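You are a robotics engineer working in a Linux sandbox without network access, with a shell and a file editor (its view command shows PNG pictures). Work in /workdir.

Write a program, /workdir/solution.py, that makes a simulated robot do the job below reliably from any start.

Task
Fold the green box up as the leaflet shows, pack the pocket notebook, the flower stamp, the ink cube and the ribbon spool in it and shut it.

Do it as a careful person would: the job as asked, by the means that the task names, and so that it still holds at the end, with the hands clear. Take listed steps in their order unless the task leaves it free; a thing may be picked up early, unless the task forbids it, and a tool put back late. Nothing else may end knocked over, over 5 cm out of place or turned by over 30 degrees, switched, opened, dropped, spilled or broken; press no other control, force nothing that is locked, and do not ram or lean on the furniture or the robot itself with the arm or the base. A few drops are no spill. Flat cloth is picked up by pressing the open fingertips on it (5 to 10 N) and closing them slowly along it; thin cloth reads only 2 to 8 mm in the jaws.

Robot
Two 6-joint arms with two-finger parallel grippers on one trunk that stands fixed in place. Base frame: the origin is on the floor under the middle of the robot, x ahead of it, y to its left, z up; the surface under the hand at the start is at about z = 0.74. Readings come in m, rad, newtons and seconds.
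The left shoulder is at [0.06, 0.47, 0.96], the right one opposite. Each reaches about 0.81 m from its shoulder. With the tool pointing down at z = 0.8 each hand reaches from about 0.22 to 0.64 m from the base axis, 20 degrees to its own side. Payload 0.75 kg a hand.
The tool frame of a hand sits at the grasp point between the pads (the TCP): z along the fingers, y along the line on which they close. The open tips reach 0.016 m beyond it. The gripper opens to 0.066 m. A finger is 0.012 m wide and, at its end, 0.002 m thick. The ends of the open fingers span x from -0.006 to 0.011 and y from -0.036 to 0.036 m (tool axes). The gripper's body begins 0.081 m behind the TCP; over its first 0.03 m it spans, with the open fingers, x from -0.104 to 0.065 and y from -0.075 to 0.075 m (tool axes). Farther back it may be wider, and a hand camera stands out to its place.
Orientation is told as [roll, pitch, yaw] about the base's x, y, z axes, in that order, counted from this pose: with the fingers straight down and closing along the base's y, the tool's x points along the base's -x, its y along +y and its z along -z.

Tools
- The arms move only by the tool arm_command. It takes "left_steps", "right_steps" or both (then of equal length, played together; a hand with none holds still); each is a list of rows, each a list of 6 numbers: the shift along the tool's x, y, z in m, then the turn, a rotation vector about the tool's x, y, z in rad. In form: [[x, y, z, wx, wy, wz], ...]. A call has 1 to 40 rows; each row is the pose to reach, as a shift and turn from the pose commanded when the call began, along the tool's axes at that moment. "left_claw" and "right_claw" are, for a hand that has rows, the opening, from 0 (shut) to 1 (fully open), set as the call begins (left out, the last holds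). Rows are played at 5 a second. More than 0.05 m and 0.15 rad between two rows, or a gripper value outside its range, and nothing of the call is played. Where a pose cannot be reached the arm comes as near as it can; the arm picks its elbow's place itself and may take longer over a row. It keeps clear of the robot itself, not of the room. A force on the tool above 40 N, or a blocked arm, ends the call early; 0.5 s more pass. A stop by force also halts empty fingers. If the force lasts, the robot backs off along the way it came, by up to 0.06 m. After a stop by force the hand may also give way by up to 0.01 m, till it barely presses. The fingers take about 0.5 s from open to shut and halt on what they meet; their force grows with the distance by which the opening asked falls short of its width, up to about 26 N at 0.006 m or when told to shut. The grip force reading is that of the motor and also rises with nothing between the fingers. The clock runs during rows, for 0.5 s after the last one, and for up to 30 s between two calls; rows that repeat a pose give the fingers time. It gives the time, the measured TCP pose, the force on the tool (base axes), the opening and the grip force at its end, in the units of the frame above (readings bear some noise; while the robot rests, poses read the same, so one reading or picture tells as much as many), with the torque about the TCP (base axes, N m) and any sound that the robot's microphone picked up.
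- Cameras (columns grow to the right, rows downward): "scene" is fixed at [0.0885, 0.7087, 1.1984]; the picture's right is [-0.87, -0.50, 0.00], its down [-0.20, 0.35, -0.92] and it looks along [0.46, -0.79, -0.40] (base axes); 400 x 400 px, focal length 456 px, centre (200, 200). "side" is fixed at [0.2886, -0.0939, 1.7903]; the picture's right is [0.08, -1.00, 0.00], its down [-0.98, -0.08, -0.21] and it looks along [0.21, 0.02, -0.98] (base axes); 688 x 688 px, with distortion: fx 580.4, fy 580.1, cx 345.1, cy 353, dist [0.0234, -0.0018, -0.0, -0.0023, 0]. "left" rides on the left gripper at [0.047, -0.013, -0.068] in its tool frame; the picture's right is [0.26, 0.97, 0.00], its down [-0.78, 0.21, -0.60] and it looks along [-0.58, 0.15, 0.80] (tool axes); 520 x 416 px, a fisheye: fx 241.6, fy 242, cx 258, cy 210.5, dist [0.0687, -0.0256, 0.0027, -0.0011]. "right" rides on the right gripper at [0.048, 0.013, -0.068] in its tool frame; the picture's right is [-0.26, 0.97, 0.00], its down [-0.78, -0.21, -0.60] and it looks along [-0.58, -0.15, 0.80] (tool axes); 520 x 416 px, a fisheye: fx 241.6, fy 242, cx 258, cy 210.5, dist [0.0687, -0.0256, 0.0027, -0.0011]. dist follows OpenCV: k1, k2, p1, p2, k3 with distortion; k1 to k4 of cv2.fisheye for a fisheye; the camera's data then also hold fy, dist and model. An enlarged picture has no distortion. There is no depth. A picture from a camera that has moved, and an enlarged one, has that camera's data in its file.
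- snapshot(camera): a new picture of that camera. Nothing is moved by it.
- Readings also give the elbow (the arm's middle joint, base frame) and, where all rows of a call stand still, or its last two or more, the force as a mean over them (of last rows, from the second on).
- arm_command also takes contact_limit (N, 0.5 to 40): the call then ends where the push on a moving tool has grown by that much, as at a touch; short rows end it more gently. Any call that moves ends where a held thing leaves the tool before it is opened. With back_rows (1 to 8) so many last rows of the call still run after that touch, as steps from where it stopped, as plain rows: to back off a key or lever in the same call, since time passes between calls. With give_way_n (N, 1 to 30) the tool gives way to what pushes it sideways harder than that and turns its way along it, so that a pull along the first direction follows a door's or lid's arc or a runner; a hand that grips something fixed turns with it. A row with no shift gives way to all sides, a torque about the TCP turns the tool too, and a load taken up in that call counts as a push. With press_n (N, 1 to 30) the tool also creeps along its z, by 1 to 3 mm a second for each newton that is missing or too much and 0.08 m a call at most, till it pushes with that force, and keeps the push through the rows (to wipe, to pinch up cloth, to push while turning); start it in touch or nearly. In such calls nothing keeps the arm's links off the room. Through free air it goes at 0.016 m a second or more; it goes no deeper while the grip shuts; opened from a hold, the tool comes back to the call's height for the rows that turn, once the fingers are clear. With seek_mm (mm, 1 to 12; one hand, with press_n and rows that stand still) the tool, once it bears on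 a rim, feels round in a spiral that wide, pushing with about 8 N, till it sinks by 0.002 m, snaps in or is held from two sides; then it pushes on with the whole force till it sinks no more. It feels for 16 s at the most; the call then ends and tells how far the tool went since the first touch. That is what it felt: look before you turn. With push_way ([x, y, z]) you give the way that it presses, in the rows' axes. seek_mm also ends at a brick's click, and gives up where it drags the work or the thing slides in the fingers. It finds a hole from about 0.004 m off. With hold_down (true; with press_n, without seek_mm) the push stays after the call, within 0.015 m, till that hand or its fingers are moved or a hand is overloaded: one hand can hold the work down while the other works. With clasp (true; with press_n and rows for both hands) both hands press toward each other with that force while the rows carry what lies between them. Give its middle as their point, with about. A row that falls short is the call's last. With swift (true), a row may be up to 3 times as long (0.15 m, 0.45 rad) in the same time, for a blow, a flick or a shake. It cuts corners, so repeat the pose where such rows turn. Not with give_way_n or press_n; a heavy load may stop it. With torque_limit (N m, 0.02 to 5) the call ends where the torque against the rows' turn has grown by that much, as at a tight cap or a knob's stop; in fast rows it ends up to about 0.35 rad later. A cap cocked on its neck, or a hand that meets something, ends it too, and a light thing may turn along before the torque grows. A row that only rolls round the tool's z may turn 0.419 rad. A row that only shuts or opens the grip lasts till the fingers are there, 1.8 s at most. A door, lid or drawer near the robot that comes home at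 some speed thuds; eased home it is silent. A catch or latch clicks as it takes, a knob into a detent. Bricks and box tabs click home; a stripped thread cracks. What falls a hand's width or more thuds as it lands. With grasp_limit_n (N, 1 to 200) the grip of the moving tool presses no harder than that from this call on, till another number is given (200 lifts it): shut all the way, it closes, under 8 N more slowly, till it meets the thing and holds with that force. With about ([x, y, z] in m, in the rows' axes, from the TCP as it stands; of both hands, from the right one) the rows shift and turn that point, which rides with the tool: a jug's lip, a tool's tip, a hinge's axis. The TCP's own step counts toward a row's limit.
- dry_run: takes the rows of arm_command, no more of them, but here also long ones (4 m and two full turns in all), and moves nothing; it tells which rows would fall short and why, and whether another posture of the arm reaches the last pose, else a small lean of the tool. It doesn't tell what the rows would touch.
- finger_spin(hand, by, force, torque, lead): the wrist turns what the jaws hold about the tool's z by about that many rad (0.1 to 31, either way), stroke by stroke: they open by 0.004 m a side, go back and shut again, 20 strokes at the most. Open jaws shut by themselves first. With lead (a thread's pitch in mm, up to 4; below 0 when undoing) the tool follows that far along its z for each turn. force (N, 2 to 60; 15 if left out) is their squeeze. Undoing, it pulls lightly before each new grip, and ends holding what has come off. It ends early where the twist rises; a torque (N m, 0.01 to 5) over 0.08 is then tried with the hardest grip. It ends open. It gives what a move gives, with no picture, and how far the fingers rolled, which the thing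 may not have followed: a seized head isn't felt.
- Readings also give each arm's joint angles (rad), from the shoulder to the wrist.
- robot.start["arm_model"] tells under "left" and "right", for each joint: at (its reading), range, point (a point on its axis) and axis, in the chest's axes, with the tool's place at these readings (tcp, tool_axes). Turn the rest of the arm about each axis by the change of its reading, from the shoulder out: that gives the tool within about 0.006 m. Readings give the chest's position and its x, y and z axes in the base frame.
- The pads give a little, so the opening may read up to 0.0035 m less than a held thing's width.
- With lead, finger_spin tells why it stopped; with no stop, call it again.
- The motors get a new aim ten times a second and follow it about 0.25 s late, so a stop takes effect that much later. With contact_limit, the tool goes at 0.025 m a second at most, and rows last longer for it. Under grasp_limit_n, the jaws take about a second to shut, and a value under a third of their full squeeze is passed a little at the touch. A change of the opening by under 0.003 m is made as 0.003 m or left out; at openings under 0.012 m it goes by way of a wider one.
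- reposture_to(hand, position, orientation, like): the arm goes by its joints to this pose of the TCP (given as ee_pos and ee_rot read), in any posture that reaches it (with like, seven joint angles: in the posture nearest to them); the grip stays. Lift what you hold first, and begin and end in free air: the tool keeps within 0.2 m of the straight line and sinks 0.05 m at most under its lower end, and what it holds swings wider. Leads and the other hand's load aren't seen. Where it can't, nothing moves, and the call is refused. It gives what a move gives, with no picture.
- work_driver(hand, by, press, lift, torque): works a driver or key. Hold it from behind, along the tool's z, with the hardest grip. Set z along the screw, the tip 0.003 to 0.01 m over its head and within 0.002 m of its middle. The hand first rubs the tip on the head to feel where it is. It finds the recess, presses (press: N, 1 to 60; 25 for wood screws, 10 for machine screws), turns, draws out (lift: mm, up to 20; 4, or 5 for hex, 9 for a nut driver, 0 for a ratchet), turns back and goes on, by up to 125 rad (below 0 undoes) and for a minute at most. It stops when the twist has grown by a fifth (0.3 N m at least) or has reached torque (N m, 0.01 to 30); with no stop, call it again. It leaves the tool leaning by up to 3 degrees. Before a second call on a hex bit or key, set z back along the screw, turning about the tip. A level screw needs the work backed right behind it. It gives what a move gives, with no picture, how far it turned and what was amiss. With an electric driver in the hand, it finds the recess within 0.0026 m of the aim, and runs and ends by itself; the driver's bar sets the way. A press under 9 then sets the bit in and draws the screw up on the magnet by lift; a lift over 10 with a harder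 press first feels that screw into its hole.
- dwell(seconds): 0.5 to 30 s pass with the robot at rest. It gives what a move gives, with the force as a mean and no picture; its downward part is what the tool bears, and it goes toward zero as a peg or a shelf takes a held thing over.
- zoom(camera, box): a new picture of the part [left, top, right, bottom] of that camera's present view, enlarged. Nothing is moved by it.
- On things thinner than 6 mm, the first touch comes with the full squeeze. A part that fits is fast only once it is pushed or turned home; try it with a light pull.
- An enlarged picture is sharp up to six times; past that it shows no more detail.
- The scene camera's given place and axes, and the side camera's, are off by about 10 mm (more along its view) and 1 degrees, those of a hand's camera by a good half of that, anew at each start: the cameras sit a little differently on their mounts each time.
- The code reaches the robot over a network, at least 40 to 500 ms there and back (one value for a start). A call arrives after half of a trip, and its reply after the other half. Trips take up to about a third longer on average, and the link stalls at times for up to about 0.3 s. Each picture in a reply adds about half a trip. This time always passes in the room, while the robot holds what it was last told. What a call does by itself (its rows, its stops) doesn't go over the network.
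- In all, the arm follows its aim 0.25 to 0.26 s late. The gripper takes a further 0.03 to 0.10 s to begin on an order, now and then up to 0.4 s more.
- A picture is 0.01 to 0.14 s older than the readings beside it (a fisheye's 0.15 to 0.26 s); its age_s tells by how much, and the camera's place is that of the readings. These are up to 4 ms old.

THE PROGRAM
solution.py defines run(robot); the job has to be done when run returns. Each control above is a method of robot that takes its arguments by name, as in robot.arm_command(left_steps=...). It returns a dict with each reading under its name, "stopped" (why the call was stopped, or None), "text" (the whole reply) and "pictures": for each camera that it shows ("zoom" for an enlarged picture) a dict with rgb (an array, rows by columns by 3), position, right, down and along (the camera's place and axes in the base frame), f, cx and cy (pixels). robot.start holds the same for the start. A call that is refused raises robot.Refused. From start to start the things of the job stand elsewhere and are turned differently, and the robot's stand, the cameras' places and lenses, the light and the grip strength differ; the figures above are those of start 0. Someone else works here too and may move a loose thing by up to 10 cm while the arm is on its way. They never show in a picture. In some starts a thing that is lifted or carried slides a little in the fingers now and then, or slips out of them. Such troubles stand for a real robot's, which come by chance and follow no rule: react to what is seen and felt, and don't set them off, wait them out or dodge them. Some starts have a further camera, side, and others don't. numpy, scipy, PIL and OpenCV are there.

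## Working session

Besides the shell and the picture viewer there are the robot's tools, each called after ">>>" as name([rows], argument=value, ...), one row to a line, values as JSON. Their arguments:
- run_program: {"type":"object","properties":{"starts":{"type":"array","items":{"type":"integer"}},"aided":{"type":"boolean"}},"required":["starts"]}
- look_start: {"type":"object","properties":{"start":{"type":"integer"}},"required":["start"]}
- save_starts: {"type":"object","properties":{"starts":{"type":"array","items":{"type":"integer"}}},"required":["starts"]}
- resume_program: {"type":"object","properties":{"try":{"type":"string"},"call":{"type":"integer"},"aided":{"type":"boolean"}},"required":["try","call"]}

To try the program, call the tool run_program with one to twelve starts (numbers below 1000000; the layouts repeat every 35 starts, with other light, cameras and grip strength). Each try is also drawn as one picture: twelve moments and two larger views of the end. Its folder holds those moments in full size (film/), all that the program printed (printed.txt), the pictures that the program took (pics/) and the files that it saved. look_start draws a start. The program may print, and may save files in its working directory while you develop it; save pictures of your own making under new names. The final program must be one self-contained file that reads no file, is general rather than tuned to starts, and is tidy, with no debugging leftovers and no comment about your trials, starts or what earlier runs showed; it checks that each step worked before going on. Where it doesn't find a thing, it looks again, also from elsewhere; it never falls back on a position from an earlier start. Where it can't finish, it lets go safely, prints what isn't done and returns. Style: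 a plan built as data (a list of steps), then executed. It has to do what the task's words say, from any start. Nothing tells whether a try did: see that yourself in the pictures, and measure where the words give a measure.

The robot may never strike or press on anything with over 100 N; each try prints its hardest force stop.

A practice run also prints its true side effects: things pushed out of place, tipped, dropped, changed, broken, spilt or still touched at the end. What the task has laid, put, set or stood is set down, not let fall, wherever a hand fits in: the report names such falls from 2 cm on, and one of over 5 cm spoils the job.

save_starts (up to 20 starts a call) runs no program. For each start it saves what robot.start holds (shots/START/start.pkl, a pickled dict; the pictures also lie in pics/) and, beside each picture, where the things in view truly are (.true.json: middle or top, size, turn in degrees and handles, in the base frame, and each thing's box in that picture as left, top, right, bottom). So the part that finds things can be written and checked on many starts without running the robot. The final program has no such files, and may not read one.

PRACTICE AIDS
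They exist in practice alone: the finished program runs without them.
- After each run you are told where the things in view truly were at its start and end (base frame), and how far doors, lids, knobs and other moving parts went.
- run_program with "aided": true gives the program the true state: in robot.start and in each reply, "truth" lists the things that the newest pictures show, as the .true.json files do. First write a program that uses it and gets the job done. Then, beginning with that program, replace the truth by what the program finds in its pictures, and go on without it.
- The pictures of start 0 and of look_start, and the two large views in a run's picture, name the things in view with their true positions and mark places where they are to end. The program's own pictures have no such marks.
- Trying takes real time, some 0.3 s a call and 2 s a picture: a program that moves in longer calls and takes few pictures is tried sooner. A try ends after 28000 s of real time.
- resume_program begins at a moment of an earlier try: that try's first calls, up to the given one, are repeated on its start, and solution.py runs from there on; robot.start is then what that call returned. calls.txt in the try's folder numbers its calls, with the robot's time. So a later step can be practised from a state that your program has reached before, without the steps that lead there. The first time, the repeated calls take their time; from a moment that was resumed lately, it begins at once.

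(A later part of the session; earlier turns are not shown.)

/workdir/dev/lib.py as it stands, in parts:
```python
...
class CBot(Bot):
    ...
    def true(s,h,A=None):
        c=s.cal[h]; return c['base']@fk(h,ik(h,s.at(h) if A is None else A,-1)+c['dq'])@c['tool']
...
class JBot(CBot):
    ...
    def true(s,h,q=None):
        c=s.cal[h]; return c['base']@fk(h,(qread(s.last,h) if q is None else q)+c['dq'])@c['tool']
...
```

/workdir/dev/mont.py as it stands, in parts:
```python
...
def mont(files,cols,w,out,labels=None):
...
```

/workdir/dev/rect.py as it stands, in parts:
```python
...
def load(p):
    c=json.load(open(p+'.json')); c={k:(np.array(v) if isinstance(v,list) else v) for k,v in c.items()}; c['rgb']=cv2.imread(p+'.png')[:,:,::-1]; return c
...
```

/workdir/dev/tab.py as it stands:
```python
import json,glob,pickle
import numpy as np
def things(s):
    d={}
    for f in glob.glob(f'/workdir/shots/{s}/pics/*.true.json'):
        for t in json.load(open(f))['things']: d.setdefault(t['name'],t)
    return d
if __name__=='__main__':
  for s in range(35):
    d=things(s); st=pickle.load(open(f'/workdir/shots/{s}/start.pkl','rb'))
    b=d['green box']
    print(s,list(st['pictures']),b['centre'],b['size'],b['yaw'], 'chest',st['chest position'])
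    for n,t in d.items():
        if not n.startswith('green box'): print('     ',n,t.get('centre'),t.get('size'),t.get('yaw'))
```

View /workdir/start0/pics/000_side.png

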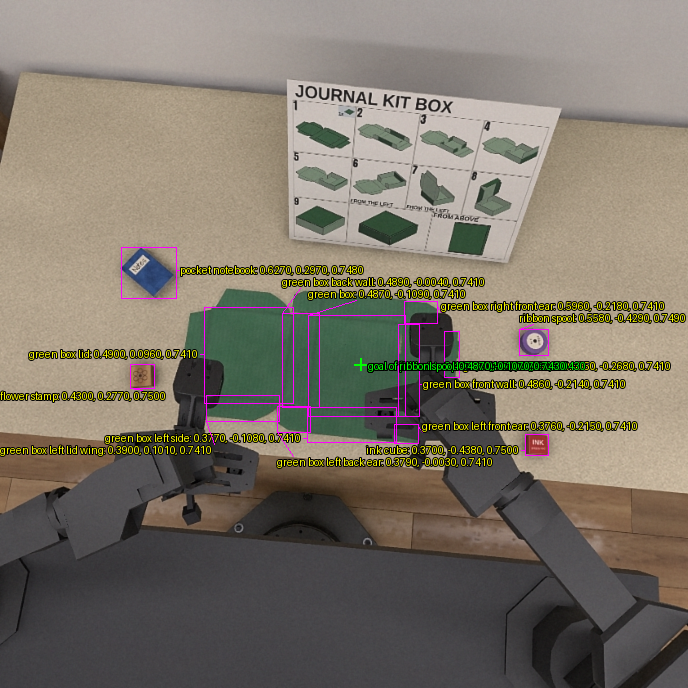

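```bash
cd /workdir; cat runs/041_start0/printed.txt | cut -c1-260; ls runs/041_start0 runs/041_start0/pics | head -80; python3 -c "
import json
d=json.load(open('shots/0/pics/000_side.true.json')) if __import__('os').path.exists('shots/0/pics/000_side.true.json') else None
print(json.dumps(d)[:6000])"; ls shots/0 shots/0/pics pics | head -40
```

```text
   [4]  [0.487, -0.109, 0.741] -0.6 tilt 0 {}
   pick 0.51 {'h': 'right', 's': -20, 'lean': -25, 'flip': 0}
   [19] pinch left side r0 -2.4 |down F22 tq-0.4 A-6 w12 g1 |sq F24 tq-0.4 A-1 w3 g10 |10 F28 tq-0.8 A-3 w3 g9 |top F26 tq-0.4 A-1 w-2 g11 [0.493, -0.109, 0.746] -2.5 tilt 2 {'ls': 22.3, 'bw': 1.1}
   [22] clamp w 0.002 [0.492, -0.108, 0.743] -2.2 tilt 1 {'ls': 88.0}
   [24] moved [0.398, -0.102, 0.743] -4.1 tilt 1 {'ls': 87.7, 'rs': 1.0}
   [26] bent [0.399, -0.103, 0.742] -3.5 tilt 0 {'ls': 114.9, 'rbe': 1.0}
   [31] let go [0.402, -0.106, 0.742] -4.4 tilt 0 {'ls': 66.1}
   pick 1.0 {'h': 'right', 's': 0, 'lean': 0, 'flip': 0}
   [37] cross 60.0 0.0582 g 0.0 F 19.4 [0.401, -0.106, 0.741] -4.4 tilt 0 {'ls': 68.6}
   [39] cross 50.0 0.0482 g 0.0 F 20.5 [0.402, -0.106, 0.741] -4.9 tilt 0 {'ls': 87.1}
   [41] cross 40.0 0.0376 g 0.1 F 21.8 [0.402, -0.106, 0.741] -4.7 tilt 0 {'ls': 99.1}
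   [43] cross 28.7 0.0264 g 0.1 F 22.8 [0.402, -0.106, 0.741] -4.7 tilt 0 {'ls': 111.8}
   [45] cross 17.4 0.016 g 0.2 F 24.4 [0.403, -0.106, 0.741] -4.6 tilt 0 {'ls': 126.0}
  TEXT 47 ['stopped in row 1 (right hand): the force on the tool passed its limit at 40 N (the readings are from after the stop); the commanded pose is now the measured one']
STOPPED stopped in row 1 (right hand): the force on the tool passed its limit at 40 N (the readings are from after the stop); the commanded pose is now the measured one
   [52] cross done [0.424, -0.101, 0.741] -2.8 tilt 0 {'ls': 74.6}
   [54]  [0.424, -0.101, 0.741] -2.8 tilt 0 {'ls': 74.6}
   pick 0.77 {'h': 'right', 's': 40, 'lean': 15, 'flip': 0}
   [70] pinch right side r0 -2.4 |down F22 tq0.4 A-5 w11 g0 |sq F25 tq-0.8 A-2 w5 g10 |10 F11 tq-0.6 A-6 w3 g9 |top F21 tq-0.2 A-5 w-12 g0 [0.42, -0.102, 0.744] -4.1 tilt 1 {'rs': 10.1, 'ls': 74.3}
   [81] pinch right side r0 -3.0 |down F24 tq-0.9 A-7 w12 g1 |sq F27 tq-0.9 A-6 w5 g8 |10 F11 tq-0.4 A-3 w-1 g8 |top F23 tq-0.5 A-5 w-4 g8 [0.414, -0.104, 0.744] -4.3 tilt 2 {'rs': 27.4, 'ls': 74.2}
   [84] clamp w 0.002 [0.415, -0.102, 0.744] -5.3 tilt 1 {'rs': 87.2, 'ls': 74.0}
   [86] bent [0.413, -0.102, 0.742] -6.0 tilt 0 {'rs': 114.2, 'ls': 73.9}
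   [91] let go [0.414, -0.101, 0.741] -5.3 tilt 0 {'rs': 65.4, 'ls': 73.9}
   pick 1.0 {'h': 'right', 's': 0, 'lean': 0, 'flip': 0}
   [97] cross 60.0 0.0588 g 0.1 F 7.9 [0.415, -0.101, 0.741] -5.3 tilt 0 {'rs': 72.3, 'ls': 73.9}
   [99] cross 50.0 0.0488 g 0.1 F 6.4 [0.411, -0.101, 0.741] -5.8 tilt 0 {'rs': 85.4, 'ls': 73.9}
   [101] cross 40.0 0.0388 g 0.1 F 6.9 [0.406, -0.1, 0.741] -6.8 tilt 0 {'rs': 91.6, 'ls': 73.9}
   [103] cross 28.7 0.028 g 0.1 F 7.3 [0.398, -0.099, 0.741] -7.6 tilt 0 {'rs': 95.2, 'ls': 73.8}
   [105] cross 17.4 0.0166 g 0.0 F 9.1 [0.392, -0.098, 0.741] -8.1 tilt 0 {'rs': 101.6, 'ls': 73.8}
   [112] cross done [0.384, -0.096, 0.741] -7.5 tilt 0 {'rs': 65.4, 'ls': 73.8}
   [116]  [0.384, -0.096, 0.741] -7.6 tilt 0 {'ls': 73.8, 'rs': 65.4}
runs/041_start0:
calls.txt
film
film.png
pics
printed.txt
solution.py
states.pkl

runs/041_start0/pics:
000_left.json
000_left.png
000_right.json
000_right.png
000_scene.json
000_scene.png
000_side.json
000_side.png
003_zoom.json
003_zoom.png
004_zoom.json
004_zoom.png
022_zoom.json
022_zoom.png
023_zoom.json
023_zoom.png
027_zoom.json
027_zoom.png
029_zoom.json
029_zoom.png
032_zoom.json
032_zoom.png
037_zoom.json
037_zoom.png
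038_zoom.json
038_zoom.png
046_zoom.json
046_zoom.png
048_zoom.json
048_zoom.png
050_zoom.json
050_zoom.png
052_zoom.json
052_zoom.png
054_zoom.json
054_zoom.png
062_zoom.json
062_zoom.png
064_zoom.json
064_zoom.png
065_zoom.json
065_zoom.png
066_zoom.json
066_zoom.png
085_zoom.json
085_zoom.png
086_zoom.json
086_zoom.png
099_zoom.json
099_zoom.png
100_zoom.json
100_zoom.png
103_zoom.json
103_zoom.png
106_zoom.json
106_zoom.png
110_zoom.json
110_zoom.png
111_zoom.json
111_zoom.png
118_zoom.json
118_zoom.png
120_zoom.json
120_zoom.png
122_zoom.json
122_zoom.png
125_zoom.json
125_zoom.png
127_zoom.json
127_zoom.png
{"time_s": 0.0, "things": [{"name": "green box", "centre": [0.487, -0.109, 0.741], "size": [0.173, 0.163, 0.003], "yaw": -1.0, "tilt": 0, "foot_top_z": [0.74, 0.743], "box": [308, 315, 405, 416]}, {"name": "pocket notebook", "centre": [0.627, 0.297, 0.748], "size": [0.055, 0.085, 0.016], "yaw": -35.0, "tilt": 0, "foot_top_z": [0.74, 0.756], "box": [121, 247, 176, 298]}, {"name": "green box inside", "top": [0.487, -0.107, 0.743], "size": [0.146, 0.126], "yaw": -1.0}, {"name": "flower stamp", "centre": [0.43, 0.277, 0.75], "size": [0.038, 0.038, 0.02], "yaw": 10.0, "tilt": 0, "foot_top_z": [0.74, 0.76], "box": [130, 364, 154, 388]}, {"name": "ink cube", "centre": [0.37, -0.438, 0.75], "size": [0.034, 0.034, 0.02], "yaw": -88.0, "tilt": 0, "foot_top_z": [0.74, 0.76], "box": [525, 434, 548, 455]}, {"name": "ribbon spool", "centre": [0.558, -0.429, 0.749], "size": [0.046, 0.046, 0.018], "yaw": -169.0, "tilt": 0, "foot_top_z": [0.74, 0.758], "box": [519, 329, 548, 355]}, {"name": "green box left front ear", "centre": [0.376, -0.215, 0.741], "handles": [[0.385, -0.238, 0.741]], "moves": "turns", "axis": [-1.0, 0.01, 0.0], "pivot": [0.376, -0.186, 0.741], "now": -0.0, "shut_open":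 [90.0, 0.0], "box": [394, 424, 418, 443]}, {"name": "green box left side", "centre": [0.377, -0.108, 0.741], "moves": "turns", "axis": [0.01, 1.0, 0.0], "pivot": [0.401, -0.108, 0.741], "now": 0.0, "shut_open": [90.0, 0.0], "box": [307, 407, 396, 442]}, {"name": "green box front wall", "centre": [0.486, -0.214, 0.741], "moves": "turns", "axis": [-1.0, 0.01, 0.0], "pivot": [0.486, -0.191, 0.741], "now": -0.0, "shut_open": [90.0, 0.0], "box": [398, 324, 419, 416]}, {"name": "green box wall top", "centre": [0.486, -0.241, 0.741], "moves": "turns", "axis": [-1.0, 0.01, 0.0], "pivot": [0.486, -0.238, 0.741], "now": -0.0, "shut_open": [90.0, 0.0]}, {"name": "green box inner wall", "centre": [0.485, -0.268, 0.741], "handles": [[0.485, -0.283, 0.741]], "moves": "turns", "axis": [-1.0, 0.01, 0.0], "pivot": [0.486, -0.244, 0.741], "now": 0.0, "shut_open": [90.0, 0.0], "box": [444, 331, 459, 377]}, {"name": "green box left lid wing", "centre": [0.39, 0.101, 0.741], "handles": [[0.377, 0.111, 0.741]], "moves": "turns", "axis": [0.01, 1.0, 0.0], "pivot": [0.408, 0.097, 0.741], "now": 0.0, "shut_open": [90.0, 0.0], "box": [206, 395, 279, 421]}, {"name": "green box left back ear", "centre": [0.379, -0.003, 0.741], "handles": [[0.388, 0.017, 0.741]], "moves": "turns", "axis": [1.0, -0.01, 0.0], "pivot": [0.378, -0.029, 0.741], "now": 0.0, "shut_open": [90.0, 0.0], "box": [277, 406, 310, 432]}, {"name": "green box back wall", "centre": [0.489, -0.004, 0.741], "moves": "turns", "axis": [1.0, -0.01, 0.0], "pivot": [0.488, -0.028, 0.741], "now": -0.0, "shut_open": [90.0, 0.0], "box": [282, 313, 319, 407]}, {"name": "green box right front ear", "centre": [0.596, -0.218, 0.741], "handles": [[0.591, -0.241, 0.741]], "moves": "turns", "axis": [-1.0, 0.01, 0.0], "pivot": [0.597, -0.189, 0.741],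 "now": -0.0, "shut_open": [90.0, 0.0], "box": [404, 301, 437, 323]}, {"name": "green box lid", "centre": [0.49, 0.096, 0.741], "moves": "turns", "axis": [1.0, -0.01, 0.0], "pivot": [0.489, 0.019, 0.741], "now": 0.0, "shut_open": [90.0, 0.0], "box": [204, 307, 293, 403]}]}
pics:

shots/0:
pics
start.pkl

shots/0/pics:
000_left.json
000_left.png
000_left.true.json
000_right.json
000_right.png
000_right.true.json
000_scene.json
000_scene.png
000_scene.true.json
000_side.json
000_side.png
000_side.true.json
```

```bash
cd /workdir; ls runs | head -50; ls runs/003_start0/pics | head -30; cat dev/vis.py; cat dev/fing.py; cat dev/cal4.py
```

```text
003_start0
004_start0
005_start0
006_start0
007_start0
008_start0
009_start0
010_start0
011_start0
012_start0
013_start0
014_start0
015_start0
016_start0
017_start0
018_start0
019_start0
020_start0
021_start0
022_start0
023_start0
024_start0
025_start0
026_start0
027_start0
028_start0
029_start0
030_start0
031_start0
032_start0
033_start0
034_start0
035_start0
036_start0
037_start0
038_start0
039_start0
040_start0
041_start0
000_left.json
000_left.png
000_right.json
000_right.png
000_scene.json
000_scene.png
000_side.json
000_side.png
001_zoom.json
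001_zoom.png
002_zoom.json
002_zoom.png
003_zoom.json
003_zoom.png
004_zoom.json
004_zoom.png
005_zoom.json
005_zoom.png
006_zoom.json
006_zoom.png
008_zoom.json
008_zoom.png
009_zoom.json
009_zoom.png
010_zoom.json
010_zoom.png
import numpy as np, cv2
from lib import *
from scipy.ndimage import map_coordinates
HALF=[(0,-180),(30,-180),(32,-182.8),(63,-182.8),(65,-180),(80.7,-180),(83.5,-135.2),(83.5,-128.6),(88,-128.6),(88,-90),(86.5,-81.6),(86.5,-78.3),(89.8,-78.3),(89.8,-137.8),(121.3,-137.8),(131.8,-118),(131.8,-78.3),(133.5,-78.3),(133.5,78.3),(131.8,78.3),(131.8,113),(121.3,132.5),(89.8,132.5),(89.8,78.3),(86.5,78.3),(86.5,128.6),(82.1,128.6),(82.1,135),(89.5,136.7),(97.3,141.5),(105.4,150.2),(113.5,163),(121.3,178),(121.3,260),(82.6,275.3),(82.6,281.7),(77,281.7),(65.7,320.5),(0,320.5)]
OUT=np.array(HALF[1:-1]+[(-x,y) for x,y in HALF[-2:0:-1]])/1e3
def cam_pose(c): return pose(c['position'],Rot.from_matrix(np.stack([c['right'],c['down'],c['along']],1)).as_matrix())
def project(c,P,T=None):
    T=cam_pose(c) if T is None else T
    d=(P-T[:3,3])@T[:3,:3]; m=c.get('model'); k=c.get('dist')
    if m=='fisheye':
        r=np.hypot(d[...,0],d[...,1])+1e-12; t=np.minimum(np.arctan2(r,d[...,2]),1.5); t2=t*t
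        s=t*(1+t2*(k[0]+t2*(k[1]+t2*(k[2]+t2*k[3]))))/r; x,y=d[...,0]*s,d[...,1]*s
    else:
        z=np.maximum(d[...,2],1e-3); x,y=d[...,0]/z,d[...,1]/z
        if k is not None:
            r2=np.minimum(x*x+y*y,2); g=1+r2*(k[0]+r2*(k[1]+r2*k[4]))
            x,y=x*g+2*k[2]*x*y+k[3]*(r2+2*x*x),y*g+k[2]*(r2+2*y*y)+2*k[3]*x*y
    return np.stack([c['cx']+c['f']*x-.5,c['cy']+c.get('fy',c['f'])*y-.5],-1)
def edge_points(poly,step=0.005,minlen=0.008):
    P=[];N=[]
    for a,b in zip(poly,np.roll(poly,-1,0)):
        L=np.linalg.norm(b-a)
        if L<minlen: continue
        n=max(1,int((L-0.004)/step)); t=(b-a)/L
        for s in (np.arange(n)+.5)/n*(L-0.004)+0.002: P.append(a+s*t); N.append([t[1],-t[0]])
    return np.array(P),np.array(N)
EP,EN=edge_points(OUT)
keep=~((np.abs(np.abs(EP[:,0])-0.088)<0.003)&(np.abs(EP[:,1])<0.129)); EP,EN=EP[keep],EN[keep]
EP=np.c_[EP,np.full(len(EP),0.0)]; EN=np.c_[EN,np.zeros(len(EN))]
def feats(c):
    if 'green' not in c:
        im=c['rgb'].astype(np.float32); s=im.sum(-1)
        bright=s>np.percentile(s,60); k=np.median(im[...,1][bright]/(im[...,0][bright]+1))
        k=np.clip(k,0.8,1.2)
        g=im[...,1]-k*im[...,0]; c['green']=cv2.GaussianBlur(g,(0,0),0.6); c['lum']=cv2.GaussianBlur(s/3,(0,0),0.6)
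        c['mask']=cv2.GaussianBlur(g/(s/3+20),(0,0),1.0)>0.2
    return c
def samp(im,uv): return map_coordinates(im,[uv[...,1],uv[...,0]],order=1,mode='nearest')
def measure(c,T,P,N,rng):
    feats(c); uv=project(c,P,T); tan=project(c,P+1e-3*np.cross([0,0,1],N),T)-uv; n=np.stack([tan[:,1],-tan[:,0]],1); n/=np.linalg.norm(n,axis=1,keepdims=True)+1e-12
    n*=np.sign(((project(c,P+1e-3*N,T)-uv)*n).sum(1))[:,None]
    s=np.arange(-rng-4,rng+4.01,0.5); q=uv[:,None]+s[None,:,None]*n[:,None]
    g=samp(c['green'],q); l=samp(c['lum'],q); m=samp(c['mask'].astype(np.float32),q)
    k=6; ins,out=g[:,:-2*k-4],g[:,2*k+4:]; mid=s[k+2:-k-2]
    H,W=c['green'].shape
    valid=(m[:,2:-2*k-2]>0.9)&(m[:,2*k+2:-2]<0.1)&(l[:,2*k+4:]>1.15*l[:,:-2*k-4])
    drop=g[:,k:-k-4]-g[:,k+4:-k]
    score=np.where(valid,drop*(1-0.5*np.abs(mid)/rng),-1); j=score.argmax(1); i=np.arange(len(P)); ok=score[i,j]>3
    w=g[i[:,None],j[:,None]+np.arange(2*k+5)]; hi,lo=w[:,1:4].mean(1),w[:,-4:-1].mean(1)
    frac=np.clip((w[:,4:-4]-lo[:,None])/(hi-lo+1e-6)[:,None],-.2,1.2)
    off=mid[j]+(frac.sum(1)-frac.shape[1]/2)*0.5
    tgt=uv+off[:,None]*n; ok&=(tgt[:,0]>4)&(tgt[:,0]<W-5)&(tgt[:,1]>4)&(tgt[:,1]<H-5)
    return ok,tgt,n
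def nudge(T,x): return T@pose(x[:3],rv(x[3:]))
def fit_cam(c,B,T=None,ranges=(30,30,20,12,6,3,3)):
    T=cam_pose(c) if T is None else T; P=EP@B[:3,:3].T+B[:3,3]; N=EN@B[:3,:3].T
    for rng in ranges:
        ok,tgt,n=measure(c,T,P,N,rng); x=np.zeros(6)
        f=lambda x:((project(c,P[ok],nudge(T,x))-tgt[ok])*n[ok]).sum(1)
        for it in range(5):
            r=f(x); J=np.stack([(f(x+1e-5*e)-r)/1e-5 for e in np.eye(6)],1); sg=max(rng/4/(1+it*.5),0.5); w=1/(1+(r/sg)**2)
            Hs=J.T@(J*w[:,None]); x-=np.linalg.solve(Hs+np.diag([1/0.01**2]*3+[1/0.05**2]*3)*sg**2*(rng>5),J.T@(w*r))
        T=nudge(T,x); r=f(x)
    inl=np.abs(r)<1
    return T,dict(n=int(inl.sum()),tot=int(ok.sum()),rms=float(np.sqrt((r[inl]**2).mean())),H=Hs,P=P[ok][inl],tgt=tgt[ok][inl],nrm=n[ok][inl],idx=np.nonzero(ok)[0][inl],r=r[inl])
def draw(c,T,B,scale=1):
    im=np.ascontiguousarray(c['rgb'][:,:,::-1]); im=cv2.resize(im,None,fx=scale,fy=scale,interpolation=cv2.INTER_CUBIC)
    for u,v in (project(c,EP@B[:3,:3].T+B[:3,3],T)+.5)*scale-.5:
        if abs(u)<5e3 and abs(v)<5e3: cv2.circle(im,(int(round(u)),int(round(v))),1,(0,0,255),-1)
    return im
def true_box(ts):
    d={t['name']:t for t in ts}; ref={'green box':(0,0),'green box lid':(0,205.3),'green box lid flap':(0,300.9),'green box inner wall':(0,-158.6),'green box wall top':(0,-132),'green box front wall':(0,-105.2),'green box back wall':(0,105.2),'green box left side':(-110.1,0),'green box right side':(110.1,0),'green box left front ear':(-110,-107.4),'green box right front ear':(110,-107.4),'green box left back ear':(-110,104.6),'green box right back ear':(110,104.6),'green box left lid wing':(-100,208.4),'green box right lid wing':(100,208.4)}
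    A=np.array([ref[k] for k in ref if k in d])/1e3; Bp=np.array([d[k]['centre'][:2] for k in ref if k in d])
    a=A-A.mean(0); b=Bp-Bp.mean(0); yaw=np.arctan2((a[:,0]*b[:,1]-a[:,1]*b[:,0]).sum(),(a*b).sum())
    return pose([*(Bp.mean(0)-Rz(yaw)[:2,:2]@A.mean(0)),0.7429],Rz(yaw))
import sys; sys.path.insert(0,'/workdir/dev')
from vis import *
from scipy.optimize import least_squares
# x0,x1,t,a,b,c,d,gap
FP=np.array([-0.00125,0.00832,0.00268,0.34985,0.09504,0.21472,0.39806,0.0])
def finger_points(fp,w):
    x0,x1,t,a,b,c,d,gap=fp; P=[];D=[]; zt=0.016
    for s in (-1,1):
        y=w/2+gap
        for u in np.linspace(.25,.75,5): P.append([x0+u*(x1-x0),s*y,zt]); D.append([s,0,0])
        for L in np.linspace(.002,.05,16): P.append([x0-a*L,s*(y+b*L),zt-L]); D.append([s*a,-b,s])
        for L in np.linspace(.002,.03,12): P.append([x1+c*L,s*(y+t+d*L),zt-L]); D.append([s*c,d,-s])
    return np.array(P),np.array(D,float)
def fmeasure(c,M,fp,w,rng):
    P,D=finger_points(fp,w); uv=project(c,P,M); tan=project(c,P+1e-4*D,M)-uv; n=np.stack([-tan[:,1],tan[:,0]],1); n/=np.linalg.norm(n,axis=1,keepdims=True)
    mid=project(c,P,M).reshape(2,-1,2).mean(1).repeat(len(P)//2,0); n*=np.sign(((uv-mid)*n).sum(1))[:,None]
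    if 'G' not in c: c['G']=cv2.GaussianBlur(c['rgb'][...,1].astype(np.float32),(0,0),0.7)
    s=np.arange(-rng-4,rng+4.01,0.5); g=samp(c['G'],uv[:,None]+s[None,:,None]*n[:,None]); k=6; mid=s[k+2:-k-2]
    ins,out=g[:,2:-2*k-2],g[:,2*k+2:-2]
    score=np.where((ins<60)&(out>1.4*ins+8),(g[:,k+4:-k]-g[:,k:-k-4])/(out+10),-1); j=score.argmax(1); i=np.arange(len(P)); ok=score[i,j]>0.1
    wv=g[i[:,None],j[:,None]+np.arange(2*k+5)]; hi,lo=wv[:,1:4].mean(1),wv[:,-4:-1].mean(1)
    frac=np.clip((wv[:,4:-4]-lo[:,None])/(hi-lo+1e-6)[:,None],-.2,1.2)
    return ok,uv+(mid[j]+(frac.sum(1)-frac.shape[1]/2)*0.5)[:,None]*n,n
SIG=np.array([.0035]*3+[.008]*3)
def fit_mount(c,M0,fp,w):
    x=np.zeros(6); P,_=finger_points(fp,w)
    for rng in (30,25,15,8,4,3):
        ok,tgt,n=fmeasure(c,nudge(M0,x),fp,w,rng); sg=max(rng/5,0.5)
        s=least_squares(lambda x:np.r_[((project(c,P[ok],nudge(M0,x))-tgt[ok])*n[ok]).sum(1)/sg,x/SIG*0.7],x,loss='cauchy',x_scale=SIG); x=s.x
    return x,ok,tgt,n,s.fun[:-6]*sg
if __name__=='__main__':
    V=[]
    for s in range(35):
        st=pickle.load(open(f'shots/{s}/start.pkl','rb'))
        for h in HANDS:
            c=st['pictures'][h]; V.append(dict(c=c,M=inv(read_pose(st,h))@cam_pose(c),w=st[h+'_width'],h=h))
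    print(V[0]['M'],V[2]['M'],V[1]['M'],V[0]['c']['f'],V[2]['c']['f'],V[2]['c']['dist'])
    fp=FP.copy()
    for rnd in range(3):
        for v in V: v['x'],v['ok'],v['tgt'],v['n'],v['r']=fit_mount(v['c'],v['M'],fp,v['w'])
        print('inliers',[int((np.abs(v['r'])<0.7).sum()) for v in V])
        G=[v for v in V if (np.abs(v['r'])<1.0).sum()>45]
        for it in range(6):
            H=np.diag(1/np.array([.01]*3+[.3]*4+[.0002])**2); g=H@(fp-FP); 
            for v in G:
                f=lambda z:((project(v['c'],finger_points(z[:8],v['w'])[0][v['ok']],nudge(v['M'],z[8:]))-v['tgt'][v['ok']])*v['n'][v['ok']]).sum(1)/0.3
                z=np.r_[fp,v['x']]; r=f(z); J=np.stack([(f(z+1e-6*e)-r)/1e-6 for e in np.eye(14)],1); w=1/(1+(r/2)**2)
                A=J.T@(J*w[:,None]); b=J.T@(w*r); A[8:,8:]+=np.diag(1/SIG**2); b[8:]+=v['x']/SIG**2
                K=np.linalg.inv(A[8:,8:]); H+=A[:8,:8]-A[:8,8:]@K@A[8:,:8]; g+=b[:8]-A[:8,8:]@K@b[8:]; v['s']=(K,A,b); v['r']=r*.3
            d=-np.linalg.solve(H,g); fp=fp+d
            for v in G: K,A,b=v['s']; v['x']=v['x']-K@(b[8:]+A[8:,:8]@d)
        X=np.array([v['x'] for v in G]); r=np.concatenate([v['r'] for v in G])
        print(len(G),np.array2string(fp,precision=5,separator=','),'med res',np.median(np.abs(r)),'mean',X.mean(0),'sd',X.std(0))
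    print(V[0]['x'],V[1]['x'])
    ims=[]
    for v in V[:12]:
        im=np.ascontiguousarray(v['c']['rgb'][:,:,::-1])
        for u,w in project(v['c'],finger_points(fp,v['w'])[0],nudge(v['M'],v['x'])): cv2.circle(im,(int(round(u)),int(round(w))),1,(0,0,255),-1)
        ims.append(im)
    from mont import mont; mont(ims,4,480,'dev/m.png')
import sys; sys.path.insert(0,'/workdir/dev')
from fing import *
run=sys.argv[1]
B,res=pickle.load(open(run+'/fit.pkl','rb')); st,data=pickle.load(open(run+'/cal.pkl','rb')); out={'B':B}
for h in HANDS:
    D=[d for d in res if d['h']==h]; M0=pose(np.mean([d['M'][:3,3] for d in D],0),Rot.from_matrix([d['M'][:3,:3] for d in D]).mean().as_matrix())
    xs=np.array([fit_mount(r['pictures'][h],M0,FP,0.066)[0] for k,r in data if k==h][:8]); print(xs.std(0)); M=nudge(M0,np.median(xs,0))
    print(h,M0.round(5),np.std([d['M'][:3,3] for d in D],0))
    def f(x):
        o=[]
        for d in D:
            T=pose(SH[h]+x[6:9],rv([*x[9:11],0]))@pose(-SH[h],np.eye(3))@fk(h,ik(h,d['A'],-1)+x[:6])@pose(x[11:14],np.eye(3))@M
            E=inv(d['T'])@T; o+=list(np.linalg.cholesky(d['info']['H']/d['info']['n']).T@np.r_[E[:3,3],log(E[:3,:3])])
        return np.r_[o,x]
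    s=least_squares(f,np.zeros(14)); x=s.x; print(h,np.sqrt((s.fun[:-14]**2).sum()/len(D)),np.degrees(x[:6]),x[6:])
    out[h]=dict(dq=x[:6],base=pose(SH[h]+x[6:9],rv([*x[9:11],0]))@pose(-SH[h],np.eye(3)),tool=pose(x[11:14],np.eye(3)),M=M)
pickle.dump(out,open('dev/cal0.pkl','wb'))
```

```bash
cd /workdir; python3 - <<'E'
import cv2,glob
for f in sorted(glob.glob('runs/003_start0/pics/*zoom.png'))[:12]:
    print(f,cv2.imread(f).shape)
E
cat dev/mont.py; python3 - <<'E'
import sys; sys.path.insert(0,'/workdir/dev')
import cv2,glob
from mont import mont
mont([cv2.imread(f) for f in sorted(glob.glob('/workdir/runs/003_start0/pics/*zoom.png'))[:6]],3,600,'/workdir/dev/m.png')
E
```

```text
runs/003_start0/pics/001_zoom.png (688, 688, 3)
runs/003_start0/pics/002_zoom.png (688, 688, 3)
runs/003_start0/pics/003_zoom.png (688, 688, 3)
runs/003_start0/pics/004_zoom.png (400, 400, 3)
runs/003_start0/pics/005_zoom.png (400, 400, 3)
runs/003_start0/pics/006_zoom.png (400, 400, 3)
runs/003_start0/pics/008_zoom.png (688, 688, 3)
runs/003_start0/pics/009_zoom.png (688, 688, 3)
runs/003_start0/pics/010_zoom.png (688, 688, 3)
import sys,cv2,numpy as np
def mont(files,cols,w,out,labels=None):
    ims=[]
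    for i,f in enumerate(files):
        im=cv2.imread(f) if isinstance(f,str) else f
        if im is None: im=np.zeros((100,100,3),np.uint8)
        im=cv2.resize(im,(w,int(w*im.shape[0]/im.shape[1])),interpolation=cv2.INTER_AREA if im.shape[1]>w else cv2.INTER_CUBIC)
        lab=labels[i] if labels else (f.split('/')[-1] if isinstance(f,str) else str(i))
        cv2.putText(im,lab,(3,14),0,0.5,(0,255,255),1)
        ims.append(im)
    h=max(i.shape[0] for i in ims)
    ims=[np.pad(i,((0,h-i.shape[0]),(0,0),(0,0))) for i in ims]
    while len(ims)%cols: ims.append(np.zeros_like(ims[0]))
    cv2.imwrite(out,np.vstack([np.hstack(ims[i:i+cols]) for i in range(0,len(ims),cols)]))
if __name__=='__main__':
    mont(sys.argv[4:],int(sys.argv[2]),int(sys.argv[3]),sys.argv[1])
```

View /workdir/dev/m.png

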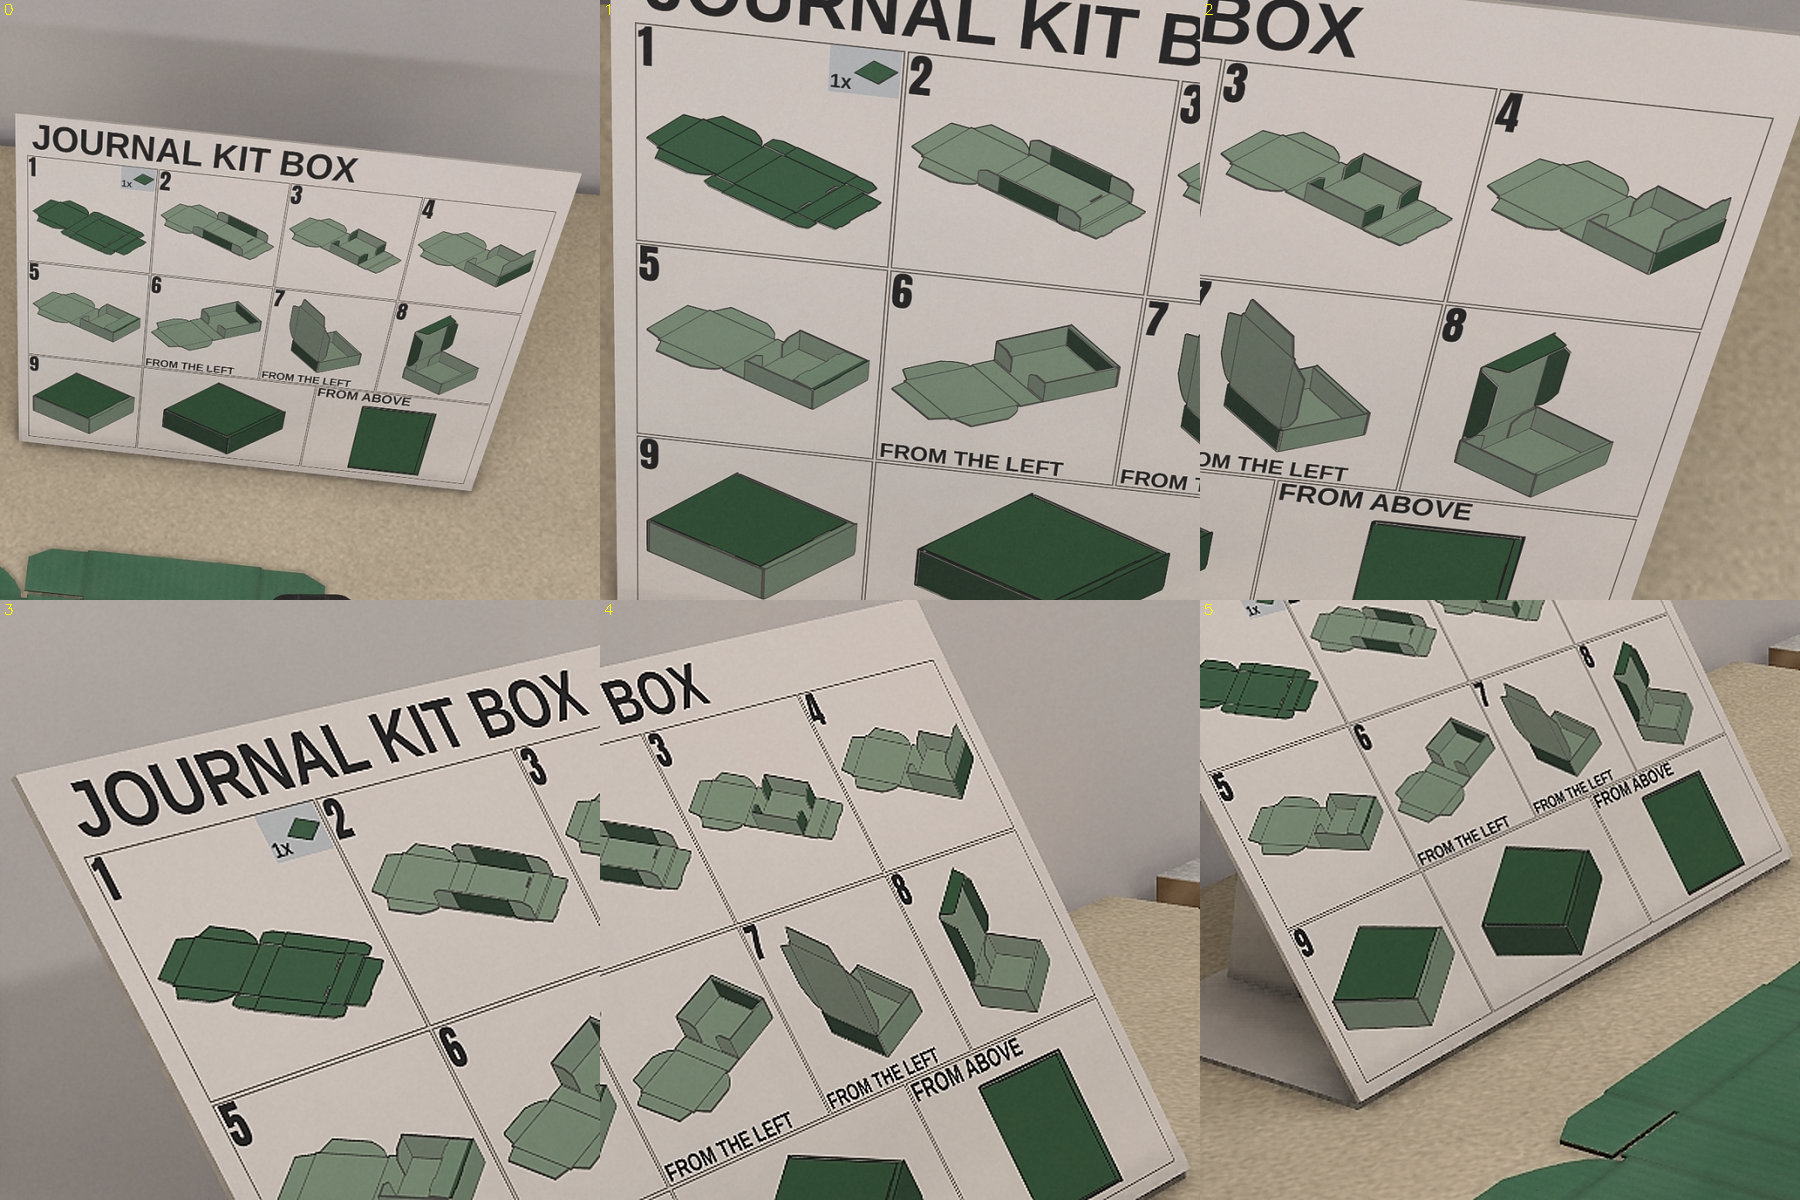

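```bash
cd /workdir; cat dev/tab2.py; python3 dev/tab2.py; python3 - <<'E'
import sys; sys.path.insert(0,'/workdir/dev')
import cv2,glob,os
from mont import mont
L=[s for s in range(35) if os.path.exists(f'/workdir/shots/{s}/pics/000_side.png')]
print(L)
mont([cv2.imread(f'/workdir/shots/{s}/pics/000_side.png')[60:560] for s in L[:16]],4,480,'/workdir/dev/m.png',[str(s) for s in L])
E
```

```text
import sys; sys.path.insert(0,'/workdir/dev')
from tab import things
from vis import *
for s in range(35):
    d=things(s); B=true_box(list(d.values())); yaw=np.degrees(np.arctan2(B[1,0],B[0,0]))
    o=f'{s:2d} box {B[0,3]:.3f} {B[1,3]:6.3f} yaw {yaw:6.1f} |'
    for n,t in d.items():
        if not n.startswith('green box'): o+=f" {n.split()[-1][:4]} {t['centre'][0]:.2f},{t['centre'][1]:.2f}"+(f" y{t['yaw']}" if 'leaf' in n else '')
    print(o)
 0 box 0.487 -0.109 yaw   -0.8 | note 0.63,0.30 stam 0.43,0.28 cube 0.37,-0.44 spoo 0.56,-0.43
 1 box 0.408 -0.031 yaw   30.6 | note 0.57,0.26 stam 0.51,0.41 cube 0.26,-0.43 spoo 0.28,-0.31
 2 box 0.414 -0.011 yaw -152.9 | note 0.52,0.35 stam 0.31,0.42 cube 0.57,-0.36 spoo 0.34,-0.25
 3 box 0.462 -0.072 yaw   11.6 | note 0.43,0.45 stam 0.41,0.31 cube 0.36,-0.30 spoo 0.52,-0.43
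 4 box 0.376  0.078 yaw  -24.7 | note 0.37,0.53 stam 0.27,0.38 cube 0.44,-0.26 spoo 0.52,-0.40
 5 box 0.379 -0.008 yaw    0.3 | note 0.55,0.34 stam 0.40,0.36 cube 0.56,-0.30 spoo 0.67,-0.30
 6 box 0.373  0.016 yaw    7.1 | note 0.55,0.44 stam 0.57,0.28 cube 0.41,-0.25 spoo 0.28,-0.33
 7 box 0.462 -0.037 yaw   -3.6 | note 0.28,0.38 stam 0.30,0.28 cube 0.40,-0.50 spoo 0.44,-0.43
 8 box 0.386 -0.045 yaw   20.5 | note 0.44,0.30 stam 0.52,0.42 cube 0.50,-0.25 spoo 0.41,-0.45
 9 box 0.423 -0.082 yaw   28.5 | note 0.44,0.39 stam 0.48,0.26 cube 0.41,-0.34 spoo 0.32,-0.37
10 box 0.456  0.056 yaw  169.6 | note 0.28,0.15 stam 0.45,0.36 cube 0.60,-0.30 spoo 0.29,-0.30
11 box 0.361 -0.136 yaw    2.4 | note 0.47,0.22 stam 0.39,0.24 cube 0.45,-0.46 spoo 0.54,-0.39
12 box 0.324  0.016 yaw   27.4 | note 0.33,0.41 stam 0.43,0.27 cube 0.47,-0.25 spoo 0.35,-0.25
13 box 0.363  0.111 yaw   21.7 | note 0.61,0.39 stam 0.46,0.33 cube 0.47,-0.20 spoo 0.46,-0.36
14 box 0.312 -0.069 yaw -174.0 | note 0.44,0.24 stam 0.57,0.36 cube 0.45,-0.39 spoo 0.36,-0.46
15 box 0.481  0.023 yaw  -14.7 | note 0.45,0.42 stam 0.37,0.27 cube 0.45,-0.38 spoo 0.61,-0.30
16 box 0.422 -0.018 yaw  -30.0 | note 0.36,0.28 stam 0.52,0.36 cube 0.47,-0.47 spoo 0.37,-0.32
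17 box 0.366  0.009 yaw -156.1 | note 0.38,0.29 stam 0.28,0.30 cube 0.56,-0.36 spoo 0.33,-0.45
18 box 0.416 -0.033 yaw -162.0 | note 0.67,0.28 stam 0.36,0.26 cube 0.28,-0.28 spoo 0.66,-0.44
19 box 0.286 -0.124 yaw    2.3 | note 0.33,0.37 stam 0.43,0.23 cube 0.52,-0.31 spoo 0.42,-0.37
20 box 0.462 -0.135 yaw    8.6 | note 0.45,0.28 stam 0.53,0.38 cube 0.51,-0.42 spoo 0.69,-0.49
21 box 0.364 -0.060 yaw  -16.8 | note 0.43,0.34 stam 0.43,0.46 cube 0.42,-0.31 spoo 0.58,-0.39
22 box 0.337 -0.133 yaw   29.1 | note 0.37,0.32 stam 0.29,0.20 cube 0.26,-0.35 spoo 0.43,-0.37
23 box 0.460  0.202 yaw  166.2 | note 0.34,0.55 stam 0.26,0.33 cube 0.34,-0.35 spoo 0.34,-0.23
24 box 0.284  0.220 yaw -158.4 | note 0.27,0.48 stam 0.38,0.46 cube 0.28,-0.14 spoo 0.37,-0.24
25 box 0.421  0.032 yaw   17.4 | note 0.58,0.40 stam 0.57,0.23 cube 0.60,-0.47 spoo 0.44,-0.34
26 box 0.435  0.084 yaw  -25.0 | note 0.30,0.48 stam 0.44,0.46 cube 0.43,-0.28 spoo 0.36,-0.24
27 box 0.402 -0.125 yaw  -18.9 | note 0.30,0.14 stam 0.36,0.32 cube 0.40,-0.39 spoo 0.48,-0.40
28 box 0.443 -0.070 yaw   -9.3 | note 0.25,0.38 stam 0.23,0.24 cube 0.23,-0.43 spoo 0.32,-0.37
29 box 0.406 -0.152 yaw   39.1 | note 0.47,0.16 stam 0.40,0.36 cube 0.32,-0.35 spoo 0.40,-0.41
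30 box 0.400 -0.056 yaw   42.3 | note 0.30,0.38 stam 0.47,0.30 cube 0.54,-0.38 spoo 0.44,-0.31
31 box 0.421 -0.150 yaw    8.4 | note 0.44,0.25 stam 0.52,0.35 cube 0.33,-0.44 spoo 0.44,-0.40
32 box 0.410  0.154 yaw  -10.8 | note 0.60,0.55 stam 0.69,0.30 cube 0.43,-0.32 spoo 0.43,-0.14
33 box 0.436 -0.004 yaw   24.8 | note 0.53,0.31 stam 0.42,0.42 cube 0.33,-0.41 spoo 0.39,-0.30
34 box 0.331  0.099 yaw -138.1 | note 0.29,0.37 stam 0.42,0.33 cube 0.29,-0.33 spoo 0.56,-0.21 leaf 0.65,0.17 y-76.0
[0, 1, 2, 3, 4, 5, 6, 7, 8, 9, 10, 11, 12, 13, 14, 15, 16, 17, 18, 19, 20, 21, 22, 23, 24, 25, 26, 27, 28, 29, 30, 31, 32, 33, 34]
```

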